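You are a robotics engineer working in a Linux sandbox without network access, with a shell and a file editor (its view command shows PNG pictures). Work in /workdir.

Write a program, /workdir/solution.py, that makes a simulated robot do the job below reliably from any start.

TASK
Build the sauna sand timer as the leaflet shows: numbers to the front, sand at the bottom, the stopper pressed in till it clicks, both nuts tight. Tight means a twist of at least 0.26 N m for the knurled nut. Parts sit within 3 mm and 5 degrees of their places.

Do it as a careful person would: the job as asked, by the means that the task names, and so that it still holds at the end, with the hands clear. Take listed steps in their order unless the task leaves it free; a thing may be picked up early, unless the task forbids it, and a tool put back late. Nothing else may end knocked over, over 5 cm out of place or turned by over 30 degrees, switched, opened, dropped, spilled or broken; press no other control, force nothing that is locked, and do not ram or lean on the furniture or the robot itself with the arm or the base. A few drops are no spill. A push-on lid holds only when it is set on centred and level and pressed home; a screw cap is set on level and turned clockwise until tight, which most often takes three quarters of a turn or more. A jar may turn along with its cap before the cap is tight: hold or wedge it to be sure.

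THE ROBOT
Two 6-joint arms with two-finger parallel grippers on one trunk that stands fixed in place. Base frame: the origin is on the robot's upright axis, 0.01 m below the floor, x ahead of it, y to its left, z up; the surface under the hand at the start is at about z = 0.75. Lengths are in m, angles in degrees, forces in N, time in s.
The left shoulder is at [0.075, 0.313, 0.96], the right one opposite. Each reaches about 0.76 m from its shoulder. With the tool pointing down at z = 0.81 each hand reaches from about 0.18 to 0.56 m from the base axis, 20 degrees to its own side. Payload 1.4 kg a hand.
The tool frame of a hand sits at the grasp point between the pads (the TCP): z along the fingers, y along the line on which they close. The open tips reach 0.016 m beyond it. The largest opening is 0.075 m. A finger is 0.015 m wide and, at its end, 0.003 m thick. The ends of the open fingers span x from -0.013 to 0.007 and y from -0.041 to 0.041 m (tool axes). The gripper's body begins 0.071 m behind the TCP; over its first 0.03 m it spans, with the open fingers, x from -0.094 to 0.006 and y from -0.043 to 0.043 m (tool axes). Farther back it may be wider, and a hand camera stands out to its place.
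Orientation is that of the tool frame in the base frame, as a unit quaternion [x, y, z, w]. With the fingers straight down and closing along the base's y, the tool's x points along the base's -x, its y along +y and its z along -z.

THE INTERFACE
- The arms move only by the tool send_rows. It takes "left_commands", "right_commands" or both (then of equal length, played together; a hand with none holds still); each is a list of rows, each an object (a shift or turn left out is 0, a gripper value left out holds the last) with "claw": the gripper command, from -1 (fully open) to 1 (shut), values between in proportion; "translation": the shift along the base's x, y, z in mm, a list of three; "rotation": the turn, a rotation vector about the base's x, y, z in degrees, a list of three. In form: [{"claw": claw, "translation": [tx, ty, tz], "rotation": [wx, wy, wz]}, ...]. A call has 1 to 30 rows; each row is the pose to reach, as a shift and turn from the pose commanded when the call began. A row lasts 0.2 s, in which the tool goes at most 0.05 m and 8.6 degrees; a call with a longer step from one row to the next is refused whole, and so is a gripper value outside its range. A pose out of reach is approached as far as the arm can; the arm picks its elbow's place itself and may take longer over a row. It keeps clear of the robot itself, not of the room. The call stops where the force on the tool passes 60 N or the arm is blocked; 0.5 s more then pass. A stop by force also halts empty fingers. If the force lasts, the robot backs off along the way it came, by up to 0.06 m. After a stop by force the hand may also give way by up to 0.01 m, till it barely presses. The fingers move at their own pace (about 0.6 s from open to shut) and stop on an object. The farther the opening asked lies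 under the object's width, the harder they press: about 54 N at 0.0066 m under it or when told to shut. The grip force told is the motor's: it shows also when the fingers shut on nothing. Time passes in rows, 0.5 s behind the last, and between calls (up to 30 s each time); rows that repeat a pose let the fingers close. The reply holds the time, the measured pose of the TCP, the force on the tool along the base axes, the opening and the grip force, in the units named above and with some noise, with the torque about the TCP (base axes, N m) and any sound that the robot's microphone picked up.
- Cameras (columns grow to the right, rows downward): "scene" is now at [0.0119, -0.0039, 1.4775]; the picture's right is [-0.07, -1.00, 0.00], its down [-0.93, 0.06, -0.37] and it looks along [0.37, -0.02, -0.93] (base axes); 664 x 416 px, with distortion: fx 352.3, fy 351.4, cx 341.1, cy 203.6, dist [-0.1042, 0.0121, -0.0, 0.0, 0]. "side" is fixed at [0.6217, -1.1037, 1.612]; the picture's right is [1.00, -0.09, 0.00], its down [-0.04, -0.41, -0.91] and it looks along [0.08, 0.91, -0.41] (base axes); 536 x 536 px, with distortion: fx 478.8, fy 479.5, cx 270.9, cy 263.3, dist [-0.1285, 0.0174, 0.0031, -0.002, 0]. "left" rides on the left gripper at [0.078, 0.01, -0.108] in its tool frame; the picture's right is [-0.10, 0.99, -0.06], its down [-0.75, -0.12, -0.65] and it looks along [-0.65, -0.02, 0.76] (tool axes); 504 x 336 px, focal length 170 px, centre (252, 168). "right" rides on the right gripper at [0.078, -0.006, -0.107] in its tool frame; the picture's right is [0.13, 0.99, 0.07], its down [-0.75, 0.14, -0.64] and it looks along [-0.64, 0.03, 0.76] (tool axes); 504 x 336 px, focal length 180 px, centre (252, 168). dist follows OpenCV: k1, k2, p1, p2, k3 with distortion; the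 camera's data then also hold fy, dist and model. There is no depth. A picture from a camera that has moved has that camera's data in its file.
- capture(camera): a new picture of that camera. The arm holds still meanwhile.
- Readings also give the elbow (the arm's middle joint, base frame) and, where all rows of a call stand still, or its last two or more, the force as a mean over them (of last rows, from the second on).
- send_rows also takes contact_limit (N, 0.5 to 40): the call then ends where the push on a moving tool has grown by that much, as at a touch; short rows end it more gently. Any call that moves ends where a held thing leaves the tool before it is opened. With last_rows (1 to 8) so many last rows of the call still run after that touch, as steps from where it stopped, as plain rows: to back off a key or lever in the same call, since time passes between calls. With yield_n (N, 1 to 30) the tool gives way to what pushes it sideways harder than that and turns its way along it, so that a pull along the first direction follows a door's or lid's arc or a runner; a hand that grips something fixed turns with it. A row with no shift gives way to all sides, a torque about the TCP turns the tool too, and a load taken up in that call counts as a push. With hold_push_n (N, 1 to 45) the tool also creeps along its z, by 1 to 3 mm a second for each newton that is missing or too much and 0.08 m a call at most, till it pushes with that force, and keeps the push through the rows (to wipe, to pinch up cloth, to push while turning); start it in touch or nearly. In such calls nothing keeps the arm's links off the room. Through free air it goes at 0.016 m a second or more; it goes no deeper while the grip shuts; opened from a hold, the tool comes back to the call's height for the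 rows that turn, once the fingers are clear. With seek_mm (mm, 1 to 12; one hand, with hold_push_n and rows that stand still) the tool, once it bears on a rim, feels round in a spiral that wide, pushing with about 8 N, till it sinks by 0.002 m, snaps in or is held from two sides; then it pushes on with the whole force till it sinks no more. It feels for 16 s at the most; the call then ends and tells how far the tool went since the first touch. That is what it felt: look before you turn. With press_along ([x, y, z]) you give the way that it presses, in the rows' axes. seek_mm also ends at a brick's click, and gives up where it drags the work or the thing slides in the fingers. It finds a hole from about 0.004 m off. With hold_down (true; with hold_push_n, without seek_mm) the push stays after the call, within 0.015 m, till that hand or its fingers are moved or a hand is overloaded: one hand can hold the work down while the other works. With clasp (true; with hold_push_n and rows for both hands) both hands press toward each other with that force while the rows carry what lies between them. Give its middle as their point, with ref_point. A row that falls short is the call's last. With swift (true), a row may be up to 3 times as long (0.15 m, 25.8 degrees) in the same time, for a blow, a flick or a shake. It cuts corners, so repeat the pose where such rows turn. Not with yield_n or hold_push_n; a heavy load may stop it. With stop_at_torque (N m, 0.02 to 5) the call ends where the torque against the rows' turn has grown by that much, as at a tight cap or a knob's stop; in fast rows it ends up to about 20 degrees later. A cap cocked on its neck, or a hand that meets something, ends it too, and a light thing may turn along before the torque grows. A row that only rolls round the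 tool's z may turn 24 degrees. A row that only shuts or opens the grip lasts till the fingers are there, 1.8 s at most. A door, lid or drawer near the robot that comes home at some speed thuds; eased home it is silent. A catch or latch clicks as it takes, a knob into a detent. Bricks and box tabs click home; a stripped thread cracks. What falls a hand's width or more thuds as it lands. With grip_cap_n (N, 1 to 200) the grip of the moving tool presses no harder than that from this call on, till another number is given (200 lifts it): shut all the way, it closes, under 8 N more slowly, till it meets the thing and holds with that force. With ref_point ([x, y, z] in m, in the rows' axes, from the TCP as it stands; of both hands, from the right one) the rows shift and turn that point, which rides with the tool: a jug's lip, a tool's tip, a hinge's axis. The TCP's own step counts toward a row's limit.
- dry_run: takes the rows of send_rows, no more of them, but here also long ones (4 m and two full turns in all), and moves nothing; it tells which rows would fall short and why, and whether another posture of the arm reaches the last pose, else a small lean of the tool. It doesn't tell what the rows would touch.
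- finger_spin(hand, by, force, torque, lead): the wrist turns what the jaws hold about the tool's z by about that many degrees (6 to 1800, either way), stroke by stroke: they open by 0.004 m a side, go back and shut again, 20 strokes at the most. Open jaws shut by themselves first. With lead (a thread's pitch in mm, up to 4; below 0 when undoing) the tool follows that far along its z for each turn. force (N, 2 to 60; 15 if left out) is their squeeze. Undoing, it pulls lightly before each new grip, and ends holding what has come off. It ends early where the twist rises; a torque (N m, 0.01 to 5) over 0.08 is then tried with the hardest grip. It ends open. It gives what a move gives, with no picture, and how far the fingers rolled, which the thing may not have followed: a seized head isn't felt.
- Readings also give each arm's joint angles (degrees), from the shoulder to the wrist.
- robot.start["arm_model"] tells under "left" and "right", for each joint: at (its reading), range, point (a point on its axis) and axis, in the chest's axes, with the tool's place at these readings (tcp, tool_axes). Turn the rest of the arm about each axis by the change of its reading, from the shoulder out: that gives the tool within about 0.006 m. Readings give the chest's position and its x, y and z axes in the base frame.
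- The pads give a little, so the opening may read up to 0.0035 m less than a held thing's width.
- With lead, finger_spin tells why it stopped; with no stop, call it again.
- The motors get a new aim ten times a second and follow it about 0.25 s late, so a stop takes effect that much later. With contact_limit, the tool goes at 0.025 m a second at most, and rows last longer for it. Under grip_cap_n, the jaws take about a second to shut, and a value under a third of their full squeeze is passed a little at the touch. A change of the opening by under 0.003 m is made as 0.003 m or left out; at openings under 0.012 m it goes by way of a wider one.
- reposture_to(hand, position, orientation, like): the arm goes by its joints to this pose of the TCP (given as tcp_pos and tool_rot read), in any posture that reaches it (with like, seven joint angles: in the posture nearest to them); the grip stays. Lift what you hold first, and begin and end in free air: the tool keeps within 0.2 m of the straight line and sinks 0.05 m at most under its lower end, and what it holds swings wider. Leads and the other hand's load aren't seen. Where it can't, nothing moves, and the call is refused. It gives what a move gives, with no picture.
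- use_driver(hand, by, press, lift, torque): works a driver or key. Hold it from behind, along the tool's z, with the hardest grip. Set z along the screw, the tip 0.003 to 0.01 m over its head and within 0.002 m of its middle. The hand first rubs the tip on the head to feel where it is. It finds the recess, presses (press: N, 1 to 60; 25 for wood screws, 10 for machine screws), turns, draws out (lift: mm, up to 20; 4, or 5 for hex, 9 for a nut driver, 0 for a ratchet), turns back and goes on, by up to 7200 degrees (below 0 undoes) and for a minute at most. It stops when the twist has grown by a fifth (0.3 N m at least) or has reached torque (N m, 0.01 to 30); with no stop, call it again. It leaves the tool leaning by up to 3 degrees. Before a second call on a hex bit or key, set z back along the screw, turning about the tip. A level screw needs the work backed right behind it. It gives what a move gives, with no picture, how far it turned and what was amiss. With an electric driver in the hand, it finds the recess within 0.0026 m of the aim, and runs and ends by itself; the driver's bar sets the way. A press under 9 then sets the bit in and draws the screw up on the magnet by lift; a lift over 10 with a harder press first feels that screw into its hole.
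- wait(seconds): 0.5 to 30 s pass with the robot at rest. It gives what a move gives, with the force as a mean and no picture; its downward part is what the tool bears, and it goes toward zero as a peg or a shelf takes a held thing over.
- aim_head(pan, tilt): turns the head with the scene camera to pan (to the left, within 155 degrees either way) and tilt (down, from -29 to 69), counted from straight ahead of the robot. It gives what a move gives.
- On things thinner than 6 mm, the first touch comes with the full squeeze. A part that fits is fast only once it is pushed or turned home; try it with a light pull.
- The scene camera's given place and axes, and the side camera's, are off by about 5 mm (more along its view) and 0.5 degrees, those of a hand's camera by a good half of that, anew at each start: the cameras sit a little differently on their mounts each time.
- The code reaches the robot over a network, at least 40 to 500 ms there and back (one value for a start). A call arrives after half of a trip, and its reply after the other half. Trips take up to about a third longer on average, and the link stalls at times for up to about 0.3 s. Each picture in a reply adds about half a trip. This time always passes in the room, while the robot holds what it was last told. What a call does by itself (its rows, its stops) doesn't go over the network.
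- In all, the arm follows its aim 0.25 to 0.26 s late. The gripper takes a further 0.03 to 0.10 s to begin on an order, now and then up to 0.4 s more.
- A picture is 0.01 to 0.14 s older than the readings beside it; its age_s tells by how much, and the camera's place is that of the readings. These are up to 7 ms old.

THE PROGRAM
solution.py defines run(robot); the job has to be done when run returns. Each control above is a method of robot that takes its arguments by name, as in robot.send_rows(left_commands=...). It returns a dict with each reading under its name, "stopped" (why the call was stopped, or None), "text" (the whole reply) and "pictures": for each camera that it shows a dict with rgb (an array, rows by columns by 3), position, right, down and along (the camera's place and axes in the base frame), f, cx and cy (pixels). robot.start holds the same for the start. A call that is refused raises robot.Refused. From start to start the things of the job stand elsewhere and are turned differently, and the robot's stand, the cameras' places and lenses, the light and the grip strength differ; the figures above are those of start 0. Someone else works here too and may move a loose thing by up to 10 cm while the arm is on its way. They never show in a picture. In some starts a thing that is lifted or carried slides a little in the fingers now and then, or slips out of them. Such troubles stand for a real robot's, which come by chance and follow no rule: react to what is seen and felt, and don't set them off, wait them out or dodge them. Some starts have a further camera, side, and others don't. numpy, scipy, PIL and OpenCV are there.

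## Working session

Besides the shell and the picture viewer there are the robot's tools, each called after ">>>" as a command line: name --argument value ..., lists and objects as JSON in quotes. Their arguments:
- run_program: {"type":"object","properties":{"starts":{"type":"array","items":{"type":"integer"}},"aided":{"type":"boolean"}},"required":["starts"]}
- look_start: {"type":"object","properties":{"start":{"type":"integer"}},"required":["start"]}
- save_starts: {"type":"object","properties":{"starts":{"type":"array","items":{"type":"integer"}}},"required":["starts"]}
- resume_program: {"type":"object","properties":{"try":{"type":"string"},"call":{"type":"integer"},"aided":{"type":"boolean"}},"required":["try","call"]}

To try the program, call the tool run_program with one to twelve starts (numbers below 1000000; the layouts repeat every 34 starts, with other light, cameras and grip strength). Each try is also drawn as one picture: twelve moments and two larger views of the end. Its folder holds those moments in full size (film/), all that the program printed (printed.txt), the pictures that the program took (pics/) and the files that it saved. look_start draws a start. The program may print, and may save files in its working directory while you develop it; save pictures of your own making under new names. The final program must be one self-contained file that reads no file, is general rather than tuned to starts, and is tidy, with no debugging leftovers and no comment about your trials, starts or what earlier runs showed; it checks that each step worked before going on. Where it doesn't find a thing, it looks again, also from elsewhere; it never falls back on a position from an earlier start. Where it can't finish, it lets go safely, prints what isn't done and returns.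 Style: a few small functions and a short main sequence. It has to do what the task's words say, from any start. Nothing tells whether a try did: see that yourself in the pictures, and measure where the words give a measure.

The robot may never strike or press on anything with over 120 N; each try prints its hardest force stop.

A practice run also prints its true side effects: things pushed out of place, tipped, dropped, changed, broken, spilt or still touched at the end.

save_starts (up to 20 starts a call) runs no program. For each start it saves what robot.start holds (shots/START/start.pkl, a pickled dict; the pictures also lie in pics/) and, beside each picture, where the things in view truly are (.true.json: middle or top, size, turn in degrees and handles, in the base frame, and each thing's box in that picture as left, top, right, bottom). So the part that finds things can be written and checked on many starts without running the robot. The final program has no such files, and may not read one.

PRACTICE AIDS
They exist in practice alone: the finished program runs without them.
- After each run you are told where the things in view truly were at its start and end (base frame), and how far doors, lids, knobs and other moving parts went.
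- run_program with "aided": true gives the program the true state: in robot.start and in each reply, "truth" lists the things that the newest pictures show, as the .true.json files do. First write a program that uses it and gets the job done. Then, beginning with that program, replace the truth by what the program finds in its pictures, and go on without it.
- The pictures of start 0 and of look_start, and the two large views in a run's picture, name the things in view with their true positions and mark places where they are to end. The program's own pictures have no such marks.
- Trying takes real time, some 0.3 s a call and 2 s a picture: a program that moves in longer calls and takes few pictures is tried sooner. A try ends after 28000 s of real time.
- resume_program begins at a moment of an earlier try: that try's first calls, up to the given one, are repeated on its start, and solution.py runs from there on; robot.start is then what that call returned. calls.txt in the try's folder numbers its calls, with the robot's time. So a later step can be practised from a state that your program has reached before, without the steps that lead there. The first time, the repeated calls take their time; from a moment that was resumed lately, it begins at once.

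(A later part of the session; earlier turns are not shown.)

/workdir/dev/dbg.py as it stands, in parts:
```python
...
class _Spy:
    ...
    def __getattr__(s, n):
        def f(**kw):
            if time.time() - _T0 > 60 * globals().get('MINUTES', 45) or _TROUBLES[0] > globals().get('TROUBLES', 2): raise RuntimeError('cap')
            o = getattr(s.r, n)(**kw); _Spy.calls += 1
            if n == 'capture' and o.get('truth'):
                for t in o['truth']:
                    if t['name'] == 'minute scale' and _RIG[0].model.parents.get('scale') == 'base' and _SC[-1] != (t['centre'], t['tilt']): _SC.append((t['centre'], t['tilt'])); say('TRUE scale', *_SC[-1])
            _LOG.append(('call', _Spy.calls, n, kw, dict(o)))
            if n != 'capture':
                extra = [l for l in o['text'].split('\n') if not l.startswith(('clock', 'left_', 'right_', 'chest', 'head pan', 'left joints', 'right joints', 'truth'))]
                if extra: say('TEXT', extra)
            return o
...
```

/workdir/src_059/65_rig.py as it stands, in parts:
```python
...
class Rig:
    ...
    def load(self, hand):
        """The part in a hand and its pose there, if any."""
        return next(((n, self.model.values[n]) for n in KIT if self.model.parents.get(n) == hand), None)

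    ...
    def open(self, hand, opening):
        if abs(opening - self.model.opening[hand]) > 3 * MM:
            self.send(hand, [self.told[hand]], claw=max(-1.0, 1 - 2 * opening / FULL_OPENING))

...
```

>>> run_program --starts '[37,114]' --aided true

```text
start 37: the program ran to its end; ended at 800 s after 282 calls; force stops 0; side effects: timer board is still touched; picture: runs/060_start37/film.png
truly, at the start (base frame, m): minute scale middle [0.596, 0.372, 0.811], turned 86.0 degrees; sand glass middle [0.591, 0.27, 0.815], turned 57.0 degrees; spindle middle [0.476, 0.381, 0.806], turned 88.0 degrees; spindle middle [0.443, 0.274, 0.806], turned 76.0 degrees; timer crossbar middle [0.566, -0.108, 0.774], turned -57.0 degrees; timer washer middle [0.483, -0.123, 0.769], turned 92.0 degrees; timer washer middle [0.479, -0.189, 0.769], turned 62.0 degrees; rubber stopper middle [0.456, -0.002, 0.77], turned -92.0 degrees; knurled nut middle [0.414, -0.134, 0.768], turned -28.0 degrees; knurled nut middle [0.397, -0.17, 0.768], turned 163.0 degrees
truly, at the end (base frame, m): minute scale middle [0.597, 0.372, 0.811], turned 86.0 degrees; sand glass middle [0.591, 0.27, 0.815], turned 57.0 degrees; spindle middle [0.477, 0.381, 0.806], turned 88.0 degrees; spindle middle [0.465, 0.174, 0.769], turned -17.0 degrees; timer crossbar middle [0.566, -0.108, 0.774], turned -57.0 degrees; timer washer middle [0.483, -0.123, 0.769], turned 92.0 degrees; timer washer middle [0.479, -0.189, 0.769], turned 62.0 degrees; rubber stopper middle [0.456, -0.002, 0.77], turned -92.0 degrees; knurled nut middle [0.414, -0.134, 0.768], turned -28.0 degrees; knurled nut middle [0.397, -0.17, 0.768], turned 163.0 degrees; sand timer kit board middle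 [0.497, 0.099, 0.768], turned -94.0 degrees; timer base middle [0.527, 0.097, 0.828], turned -94.0 degrees; sauna pail kit board middle [0.492, 0.1, 0.492], turned -94.0 degrees; timer leaflet middle [0.819, 0.183, 0.881], turned -107.0 degrees
Spindle 1: the spindle 1 has slipped out.
Spindle 1: the left hand is held back.
Spindle 1: the left hand is held back.
Spindle 1: the spindle 1 is no longer there.
Spindle 1: the left hand is held back.
Spindle 1: the left hand is held back.
Spindle 1: the left hand is held back.
.get('TROUBLES', 2): raise RuntimeError('cap')
                                                                                                             ^^^^^^^^^^^^^^^^^^^^^^^^^
RuntimeError: cap

start 114: the program ran to its end; ended at 1868 s after 914 calls; force stops 1, the hardest at 60 N; side effects: none; picture: runs/060_start114/film.png
truly, at the start (base frame, m): minute scale middle [0.554, 0.362, 0.811], turned 99.0 degrees; sand glass middle [0.571, 0.255, 0.816], turned 73.0 degrees; spindle middle [0.399, 0.344, 0.806], turned -130.0 degrees; spindle middle [0.438, 0.215, 0.806], turned -127.0 degrees; timer crossbar middle [0.634, -0.139, 0.772], turned 102.0 degrees; timer washer middle [0.552, -0.175, 0.768], turned 118.0 degrees; timer washer middle [0.565, -0.243, 0.768], turned 98.0 degrees; rubber stopper middle [0.516, -0.108, 0.769], turned -38.0 degrees; knurled nut middle [0.458, -0.16, 0.766], turned -44.0 degrees; knurled nut middle [0.469, -0.244, 0.766], turned -160.0 degrees
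truly, at the end (base frame, m): minute scale middle [0.566, 0.065, 0.817], turned -81.0 degrees; sand glass middle [0.545, 0.061, 0.822], turned 71.0 degrees; spindle middle [0.536, 0.116, 0.826], turned -169.0 degrees; spindle middle [0.552, 0.007, 0.826], turned -133.0 degrees; timer crossbar middle [0.544, 0.061, 0.882], turned -82.0 degrees; timer washer middle [0.536, 0.116, 0.891], turned 135.0 degrees; timer washer middle [0.584, -0.032, 0.76], turned 156.0 degrees; rubber stopper middle [0.544, 0.061, 0.892], turned -24.0 degrees; knurled nut middle [0.535, 0.116, 0.902], turned -153.0 degrees; knurled nut middle [0.552, 0.008, 0.902], turned 129.0 degrees
Crossbar: stopped in row 11 (right hand): the force on the tool passed its limit at 60 N (the readings are from after the stop); the commanded pose is now the measured one.
The sand timer is built.
```

```bash
cd /workdir/runs; grep -v "settle\|trial" 060_start37/log.txt | cut -c1-220 | head -120
```

```text
[0] > survey
[4] > locate glass
[4] < locate glass True
[4] > locate scale
[4] < locate scale True
[4] > locate crossbar
[4] < locate crossbar True
[4] > locate washer 1
[4] < locate washer 1 True
[4] > locate washer 2
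[4] < locate washer 2 True
[4] > locate spindle 1
[4] < locate spindle 1 True
[4] > locate spindle 2
[4] < locate spindle 2 True
[4] > locate stopper
[4] < locate stopper True
[4] > locate nut 1
[4] < locate nut 1 True
[4] > locate nut 2
[4] < locate nut 2 True
[16] > mount scale 0.5 min
[20] > read_scale
[20] > come_close scale
[23] > confirm scale
[23] sight scale 0.54 0.61 16.62 18.42
[23] < confirm scale True
[23] marks [9] 0
[23] > mount spindle 1 0.8 min
[26] > take spindle 1
[26] grip spindle 1 left 0.99 0.99 19.87 50.0
[30] > confirm spindle 1
[30] sight spindle 1 0.71 0.71 44.43 44.34
[30] < confirm spindle 1 True
[33] > confirm spindle 1
[33] sight spindle 1 0.7 0.72 43.33 44.19
[33] < confirm spindle 1 True
[35] width 19.87 18.6 23.8
[38] held (3.4 0.9 -2.2) (-0.2 2.1 0.2) at (4.1 -27.2 31.7)
[38] sight spindle 1 0.44 0.52 23.8 35.54
[38] SHIFTED spindle 1 (13.6 -0.1 1.5) (-0.4 -0.2 0.0)
[38] sight spindle 1 0.52 0.7 35.54 43.04
[38] SHIFTED spindle 1 (-1.2 -0.9 21.0) (1.1 -0.7 -0.1)
[38] spin 1.0
[38] > insert spindle 1
[39] view 3.61
[40] TEXT ['stopped in row 12 (left hand): the held thing left the tool; the commanded pose is now the measured one']
[44] ! insert spindle 1 the spindle 1 has slipped out
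[44] ! mount spindle 1 the spindle 1 has slipped out
[44] > back_off
[45] > mount spindle 1 1.6 min
[48] > search_for spindle 1
[58] > locate spindle 1
[58] < locate spindle 1 True
[58] > take spindle 1
[58] grip spindle 1 left 0.3 0.0 19.84 -10.0
[62] > confirm spindle 1
[62] sight spindle 1 0.82 0.82 45.57 45.8
[62] < confirm spindle 1 True
[65] > confirm spindle 1
[65] sight spindle 1 0.78 0.79 46.72 46.74
[65] < confirm spindle 1 True
[67] width 19.84 17.5 24.5
[70] held (-0.3 0.1 0.6) (0.0 0.2 0.2) at (19.1 -39.6 45.4)
[70] sight spindle 1 0.64 0.65 35.51 35.0
[70] sight spindle 1 0.64 0.64 35.51 35.16
[70] spin 0.0
[70] > set_down spindle 1
[70] spot (-93.3 -35.0 10.5) -120.0 (0.9 -0.5 0.0)
[75] held (-0.4 0.0 1.0) (-0.1 -0.1 -0.4) at (80.9 13.3 47.3)
[75] sight spindle 1 0.64 0.62 39.43 38.56
[75] sight spindle 1 0.64 0.65 39.43 39.91
[79] held (-0.3 0.1 0.7) (-0.1 0.1 -0.1) at (84.1 12.9 24.1)
[79] sight spindle 1 0.7 0.67 41.37 39.78
[79] sight spindle 1 0.7 0.68 41.37 39.86
[84] > confirm spindle 1
[84] sight spindle 1 0.82 0.82 44.77 44.78
[84] < confirm spindle 1 True
[84] rests (-94.5 -36.9 10.5) (49.7 -28.5)
[88] > take spindle 1
[88] grip spindle 1 left 0.86 0.86 19.77 34.0
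[93] > confirm spindle 1
[93] sight spindle 1 0.93 0.94 47.11 47.54
[93] < confirm spindle 1 True
[96] > confirm spindle 1
[96] sight spindle 1 0.92 0.92 56.64 57.18
[96] < confirm spindle 1 True
[102] ! take spindle 1 the left hand is held back
[102] ! mount spindle 1 the left hand is held back
[102] > back_off
[104] > mount spindle 1 5.3 min
[108] > search_for spindle 1
[120] > locate spindle 1
[120] < locate spindle 1 True
[120] > take spindle 1
[120] grip spindle 1 left 0.45 0.45 19.76 18.0
[125] > confirm spindle 1
[125] sight spindle 1 0.94 0.93 53.08 52.65
[125] < confirm spindle 1 True
[128] > confirm spindle 1
[128] sight spindle 1 0.93 0.92 63.03 62.4
[128] < confirm spindle 1 True
[136] ! take spindle 1 the left hand is held back
[136] ! mount spindle 1 the left hand is held back
[136] > back_off
[138] > mount spindle 1 7.1 min
[142] > search_for spindle 1
[154] > locate spindle 1
[154] < locate spindle 1 True
[154] > take spindle 1
[154] grip spindle 1 left 0.3 0.21 19.77 0.0
[159] > confirm spindle 1
[159] sight spindle 1 0.8 0.8 41.53 42.17
[159] < confirm spindle 1 True
[162] > confirm spindle 1
[162] sight spindle 1 0.77 0.77 49.09 49.33
[162] < confirm spindle 1 True
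[168] width 19.77 17.5 23.7
[171] held (-0.1 -0.5 0.5) (0.1 -0.2 -0.2) at (163.7 -42.7 46.7)
[171] sight spindle 1 0.67 0.66 39.92 39.14
```

```bash
cd /workdir/runs; grep -n "min$\|STRAYED\|SHIFTED\|TEXT\|! " 060_start114/log.txt | grep -v "stopped in row.*torque" | cut -c1-220 | head -70; awk '/mount washer 2/,/mount nut 1/' 060_start114/log.txt | cut -c1-200
```

```text
22:[16] > mount scale 0.4 min
29:[23] > mount spindle 1 0.7 min
90:[84] SHIFTED scale (0.3 0.1 -1.9) (-0.3 1.5 -0.3)
100:[97] SHIFTED scale (-0.4 -0.1 -0.2) (-0.4 -1.7 0.1)
144:[136] > straighten scale 5.3 min
148:[140] > mount glass 5.4 min
182:[179] > mount spindle 1 6.9 min
237:[239] > mount spindle 2 10.0 min
275:[280] > mount crossbar 11.4 min
278:[291] STRAYED 0.6 0.59 (1.8 -0.1 1.0)
279:[291] STRAYED 0.6 0.59 (1.9 -0.2 1.1)
290:[300] STRAYED 0.58 0.59 (0.8 0.4 -0.2)
291:[300] STRAYED 0.58 0.59 (0.7 0.3 -0.3)
294:[300] SHIFTED crossbar (-3.1 -1.0 13.5) (-3.5 -3.6 -3.3)
308:[312] TEXT ['stops so far: 1, the hardest at 60 N', 'stopped in row 11 (right hand): the force on the tool passed its limit at 60 N (the readings are from after the stop); the commanded pose is now the measured one']
309:[312] ! set_down crossbar stopped in row 11 (right hand): the force on the tool passed its limit at 60 N (the readings are from after the stop); the commanded pose is now the measured one
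310:[312] ! mount crossbar stopped in row 11 (right hand): the force on the tool passed its limit at 60 N (the readings are from after the stop); the commanded pose is now the measured one
312:[313] TEXT ['stops so far: 1, the hardest at 60 N']
313:[313] > mount crossbar 13.6 min
317:[314] TEXT ['stops so far: 1, the hardest at 60 N']
318:[315] TEXT ['stops so far: 1, the hardest at 60 N']
319:[316] TEXT ['stops so far: 1, the hardest at 60 N']
320:[317] TEXT ['stops so far: 1, the hardest at 60 N']
323:[319] SHIFTED crossbar (1.5 1.8 -7.5) (-0.5 4.9 1.5)
325:[320] TEXT ['stops so far: 1, the hardest at 60 N']
327:[321] TEXT ['stops so far: 1, the hardest at 60 N']
331:[324] TEXT ['stops so far: 1, the hardest at 60 N']
333:[325] TEXT ['stops so far: 1, the hardest at 60 N']
334:[326] TEXT ['stops so far: 1, the hardest at 60 N']
335:[327] TEXT ['stops so far: 1, the hardest at 60 N']
340:[329] TEXT ['stops so far: 1, the hardest at 60 N']
341:[330] TEXT ['stops so far: 1, the hardest at 60 N']
342:[331] TEXT ['stops so far: 1, the hardest at 60 N']
344:[333] TEXT ['stops so far: 1, the hardest at 60 N']
345:[334] TEXT ['stops so far: 1, the hardest at 60 N']
346:[336] TEXT ['stops so far: 1, the hardest at 60 N']
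347:[337] TEXT ['stops so far: 1, the hardest at 60 N']
348:[338] TEXT ['stops so far: 1, the hardest at 60 N']
349:[339] TEXT ['stops so far: 1, the hardest at 60 N']
350:[341] TEXT ['stops so far: 1, the hardest at 60 N']
351:[342] TEXT ['stops so far: 1, the hardest at 60 N']
369:[343] TEXT ['stops so far: 1, the hardest at 60 N']
370:[344] TEXT ['stops so far: 1, the hardest at 60 N']
371:[345] TEXT ['stops so far: 1, the hardest at 60 N']
372:[346] TEXT ['stops so far: 1, the hardest at 60 N']
376:[348] TEXT ['stops so far: 1, the hardest at 60 N']
378:[349] TEXT ['stops so far: 1, the hardest at 60 N']
382:[351] TEXT ['stops so far: 1, the hardest at 60 N']
383:[352] TEXT ['stops so far: 1, the hardest at 60 N']
385:[353] TEXT ['stops so far: 1, the hardest at 60 N']
387:[354] TEXT ['stops so far: 1, the hardest at 60 N']
388:[355] TEXT ['stops so far: 1, the hardest at 60 N']
394:[357] TEXT ['stops so far: 1, the hardest at 60 N']
396:[358] TEXT ['stops so far: 1, the hardest at 60 N']
397:[359] TEXT ['stops so far: 1, the hardest at 60 N']
399:[360] TEXT ['stops so far: 1, the hardest at 60 N']
403:[363] TEXT ['stops so far: 1, the hardest at 60 N']
405:[364] TEXT ['stops so far: 1, the hardest at 60 N']
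409:[367] TEXT ['stops so far: 1, the hardest at 60 N']
411:[368] TEXT ['stops so far: 1, the hardest at 60 N']
413:[369] TEXT ['stops so far: 1, the hardest at 60 N']
415:[370] TEXT ['stops so far: 1, the hardest at 60 N']
417:[371] TEXT ['stops so far: 1, the hardest at 60 N']
418:[372] TEXT ['stops so far: 1, the hardest at 60 N']
419:[373] TEXT ['stops so far: 1, the hardest at 60 N']
424:[375] > mount stopper 16.4 min
425:[376] TEXT ['stops so far: 1, the hardest at 60 N']
426:[377] TEXT ['stops so far: 1, the hardest at 60 N']
427:[378] TEXT ['stops so far: 1, the hardest at 60 N']
428:[379] TEXT ['stops so far: 1, the hardest at 60 N']
[466] > mount washer 2 20.0 min
[467] TEXT ['stops so far: 1, the hardest at 60 N']
[468] TEXT ['stops so far: 1, the hardest at 60 N']
[469] TEXT ['stops so far: 1, the hardest at 60 N']
[470] TEXT ['stops so far: 1, the hardest at 60 N']
[471] TEXT ['stops so far: 1, the hardest at 60 N']
[472] > take washer 2
[472] grip washer 2 right 0.85 0.85 23.53 48.0
[473] TEXT ['stops so far: 1, the hardest at 60 N']
[474] TEXT ['stops so far: 1, the hardest at 60 N']
[475] TEXT ['stops so far: 1, the hardest at 60 N']
[476] > confirm washer 2
[476] sight washer 2 0.79 0.81 26.15 26.65
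[476] < confirm washer 2 True
[477] TEXT ['stops so far: 1, the hardest at 60 N']
[477]    settle (-1.8 0.0 -2.1) (0.1 0.1 0.1) (0.0 -0.1 -0.4 0.4 0.1 0.1)
[478] TEXT ['stops so far: 1, the hardest at 60 N']
[479] > confirm washer 2
[479] sight washer 2 0.75 0.78 21.82 22.8
[479] < confirm washer 2 True
[480] TEXT ['stops so far: 1, the hardest at 60 N']
[480]    settle (-1.1 -0.1 0.2) (0.1 0.1 0.3) (0.1 0.0 -0.5 0.3 0.3 0.2)
[481] TEXT ['stops so far: 1, the hardest at 60 N']
[481] width 23.53 21.5 18.7
[482] TEXT ['stops so far: 1, the hardest at 60 N']
[483] TEXT ['stops so far: 1, the hardest at 60 N']
[484] held (-0.3 0.4 -0.2) (-0.0 -1.1 0.0) at (248.5 -32.8 -96.7)
[484] sight washer 2 0.62 0.58 16.73 16.85
[484] sight washer 2 0.62 0.7 16.73 11.05
[484] spin 0.99
[484] > insert washer 2
[485] TEXT ['stops so far: 1, the hardest at 60 N']
[486] TEXT ['stops so far: 1, the hardest at 60 N']
[486] view 1.87
[487] TEXT ['stops so far: 1, the hardest at 60 N']
[488] TEXT ['stops so far: 1, the hardest at 60 N']
[489] TEXT ['stops so far: 1, the hardest at 60 N']
[489]    settle (-1.3 0.1 -3.7) (0.1 0.0 0.3) (-0.0 0.2 -1.1 0.9 0.2 0.1)
[490] TEXT ['stops so far: 1, the hardest at 60 N']
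[492] held (0.7 0.4 -0.5) (0.1 1.1 -0.1) at (-0.3 -2.5 18.1)
[492] sight washer 2 0.56 0.56 22.79 22.38
[492] sight washer 2 0.56 0.57 22.79 22.58
[493] TEXT ['stops so far: 1, the hardest at 60 N']
[493]    settle (0.1 -0.5 -2.5) (-0.3 0.1 0.1) (-0.0 0.0 -1.1 0.9 0.2 0.3)
[494] TEXT ['stops so far: 1, the hardest at 60 N']
[494]    settle (-1.0 -0.1 2.1) (0.1 -0.0 -0.1) (-0.0 0.3 -1.2 0.8 0.2 0.2)
[495] TEXT ['stops so far: 1, the hardest at 60 N']
[497] held (0.8 0.3 -0.9) (0.2 1.2 -0.2) at (0.3 -1.9 18.7)
[497] sight washer 2 0.67 0.65 26.91 25.98
[497] sight washer 2 0.67 0.66 26.91 26.68
[498] TEXT ['stops so far: 1, the hardest at 60 N']
[498] tap (0.0 0.0 0.0) (0.6 0.1 1.6) (0.1 -0.2 -0.0) (0.4 0.3 0.7)
[499] TEXT ['stops so far: 1, the hardest at 60 N']
[499]    lower (0.5 0.4 2.5) 7.1 (-0.7 0.0 0.7)
[500] TEXT ['stops so far: 1, the hardest at 60 N']
[500]    lower (0.7 0.3 -0.0) 7.07 (2.1 1.4 1.2)
[501] TEXT ['stops so far: 1, the hardest at 60 N']
[502] TEXT ['stops so far: 1, the hardest at 60 N']
[503] TEXT ['stops so far: 1, the hardest at 60 N']
[505] > confirm washer 2
[505] sight washer 2 0.66 0.65 32.01 31.54
[505] < confirm washer 2 True
[505] placed True (55.5 -2.5 134.4) (-0.7 0.2) base (0.2 32.3 -0.0)
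[505] > mount nut 1 21.3 min
```

```bash
cd /workdir/dev; sed -i "s/'left joints', 'right joints', 'truth'))/'left joints', 'right joints', 'truth', 'stops so far'))/" dbg.py; cd ../runs; sed -i "/TEXT \['stops so far: [0-9]*, the hardest at [0-9]* N'\]/d" 060_start114/log.txt; sed -n '275,375p' 060_start114/log.txt | grep -v "trial\|confirm" | cut -c1-200 | head -50; python - <<'EOF'
import pickle
L=pickle.load(open('060_start114/log.pkl','rb'))
last=None
for e in L:
    if e[0]=='call' and e[2]=='capture' and e[1]>480:
        w=[t['centre'] for t in e[4].get('truth',[]) if t['name']=='timer washer']
        if w!=last: print(e[1],e[3],w)
        last=w
EOF
```

```text
[280] > mount crossbar 11.4 min
[286] > take crossbar
[286] grip crossbar right 0.15 0.1 15.68 52.0
[291] STRAYED 0.6 0.59 (1.8 -0.1 1.0)
[291] STRAYED 0.6 0.59 (1.9 -0.2 1.1)
[291] sight crossbar 0.84 0.84 169.03 169.64
[292]    settle (0.7 -1.0 1.4) (0.2 -0.2 -0.4) (0.1 0.1 -0.1 0.2 -0.1 -0.3)
[294] sight crossbar 0.82 0.83 181.77 181.99
[296]    settle (-0.5 0.6 0.9) (-0.1 -0.1 0.2) (0.0 0.3 -0.2 0.2 -0.1 -0.2)
[297] width 15.68 13.3 33.5
[300] TRUE scale [0.562, 0.065, 0.817] 5
[300] STRAYED 0.58 0.59 (0.8 0.4 -0.2)
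[300] STRAYED 0.58 0.59 (0.7 0.3 -0.3)
[300] held (2.3 -0.7 -1.3) (-0.2 1.0 2.5) at (215.2 52.2 -71.9)
[300] sight crossbar 0.34 0.45 70.35 83.84
[300] SHIFTED crossbar (-3.1 -1.0 13.5) (-3.5 -3.6 -3.3)
[300] sight crossbar 0.45 0.43 83.84 73.08
[300] spin 0.0
[300] > set_down crossbar
[300] spot (100.0 -90.0 0.0) -0.0 (0.0 0.0 1.0)
[305] held (1.5 -0.1 -1.9) (0.1 1.0 0.3) at (104.8 -113.7 -76.1)
[305] sight crossbar 0.32 0.36 69.05 74.48
[305] sight crossbar 0.32 0.26 69.05 58.95
[306]    settle (-0.4 -1.2 2.9) (-0.1 0.0 -0.5) (0.1 0.3 0.1 -0.5 -0.0 -0.4)
[309] held (1.2 -0.2 -2.8) (0.3 -0.4 0.4) at (100.9 -118.4 -103.5)
[309] sight crossbar 0.31 0.29 65.62 60.21
[309] sight crossbar 0.31 0.3 65.62 60.82
[310]    settle (0.7 0.7 13.9) (0.5 -0.1 0.4) (0.2 1.4 0.3 -1.4 0.1 -0.1)
[311]    settle (0.8 0.8 13.3) (0.2 -0.5 -0.0) (0.1 2.3 0.5 -2.3 0.0 -0.1)
[312] TEXT ['stops so far: 1, the hardest at 60 N', 'stopped in row 11 (right hand): the force on the tool passed its limit at 60 N (the readings are from after the stop); the commanded pose is now th
[312] ! set_down crossbar stopped in row 11 (right hand): the force on the tool passed its limit at 60 N (the readings are from after the stop); the commanded pose is now the measured one
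[312] ! mount crossbar stopped in row 11 (right hand): the force on the tool passed its limit at 60 N (the readings are from after the stop); the commanded pose is now the measured one
[312] > back_off
[313] > mount crossbar 13.6 min
[313] spin 0.0
[313] > set_down crossbar
[313] spot (100.0 -90.0 0.0) 180.0 (-0.0 -0.0 1.0)
[319] held (-2.0 2.1 -1.0) (0.0 -5.0 -1.3) at (102.4 -114.6 -84.9)
[319] sight crossbar 0.45 0.75 113.64 194.42
[319] SHIFTED crossbar (1.5 1.8 -7.5) (-0.5 4.9 1.5)
[319] sight crossbar 0.75 0.76 194.42 194.9
[320]    settle (-2.6 -0.4 -2.4) (-0.1 -0.1 0.1) (-0.1 0.3 -1.1 0.8 -0.1 -0.1)
[323] held (-1.3 -0.5 1.0) (1.9 -0.9 0.0) at (101.5 -120.9 -111.6)
[323] sight crossbar 0.71 0.72 181.4 184.88
[323] sight crossbar 0.71 0.72 181.4 186.11
[324]    settle (-0.2 -0.1 0.5) (-0.1 -0.2 -0.1) (-0.2 0.5 -1.3 0.9 -0.2 -0.2)
[328] sight crossbar 0.82 0.82 143.64 143.05
[328] rests (99.3 -89.8 -0.5) (-0.5 1.3)
[332] > search_for crossbar
[342] > locate crossbar
484 {'camera': 'right'} [[0.535, 0.116, 0.891], [0.558, -0.243, 0.794]]
491 {'camera': 'right'} [[0.535, 0.116, 0.891], [0.549, 0.007, 0.909]]
496 {'camera': 'right'} [[0.535, 0.116, 0.891], [0.55, 0.007, 0.909]]
504 {'camera': 'right'} [[0.535, 0.116, 0.891], [0.552, 0.008, 0.891]]
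552 {'camera': 'left'} [[0.535, 0.117, 0.891], [0.567, 0.007, 0.891]]
580 {'camera': 'left'} [[0.535, 0.116, 0.891], [0.568, 0.006, 0.891]]
601 {'camera': 'left'} [[0.535, 0.116, 0.891], [0.569, 0.006, 0.891]]
646 {'camera': 'left'} [[0.535, 0.115, 0.891], [0.569, 0.005, 0.891]]
668 {'camera': 'left'} [[0.536, 0.116, 0.891], [0.571, 0.005, 0.891]]
687 {'camera': 'scene'} [[0.536, 0.116, 0.891], [0.57, 0.005, 0.891]]
723 {'camera': 'right'} [[0.536, 0.116, 0.891], [0.572, 0.005, 0.891]]
791 {'camera': 'right'} [[0.535, 0.116, 0.891], [0.554, -0.008, 0.891]]
814 {'camera': 'right'} [[0.536, 0.116, 0.891], [0.56, -0.006, 0.891]]
837 {'camera': 'right'} [[0.536, 0.116, 0.891], [0.584, -0.032, 0.76]]
```

```bash
cd /workdir/dev; cat show.py tr.py; export OMP_NUM_THREADS=1; python show.py 060_start114 "484,491,492,496,497,504,505," 0 "washer 2" 4 both
```

```text
# show.py RUN first last [thing[:z_mm] zoom] [raw]  -> pics/b.png
from lib import *
a=[x for x in sys.argv[1:] if x not in('raw','both')]; L=load(a[0]); ims=[];lab=[]
for c,pic,s,tr in views(L):
    if (str(c) in a[1].split(",") if "," in a[1] else int(a[1])<=c<=int(a[2])):
        m=model_of(s); p=pic()
        for names in ([['mat'],m.things()] if 'both' in sys.argv else [['mat']] if 'raw' in sys.argv else [m.things()]):
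            if len(a)>3:
                n,*z=a[3].split(':'); at=np.array([float(x) for x in (['0','0']+z)[-3:]])*MM if z else KIT[n].middle
                ims.append(draw(m,p,names,float(a[4]),(carry(m.where(n),at*m.size),(360,360))))
            else: ims.append(cv2.resize(draw(m,p,names,1.4),(705,470)))
            lab.append(f'{c} {p.camera}')
mont(ims,4 if len(a)>3 else 2,'/workdir/pics/b.png',lab)
# tr.py RUN first last thing hand
from lib import *
r,a,b,n,h=sys.argv[1:6]
for e in load(r):
    if e[0]=='call' and int(a)<=e[1]<=int(b):
        t=[x for x in e[4].get('truth') or [] if n in x['name']]
        if e[2]=='capture': print(e[1],e[3]['camera'],*[(x['centre'],x['yaw'],x['tilt'],x['foot_top_z']) for x in t])
        elif h!='-': print(e[1],e[2],*[e[4][h+k] for k in ('_gripper_width','_ft_force','_tcp_pos')])
```

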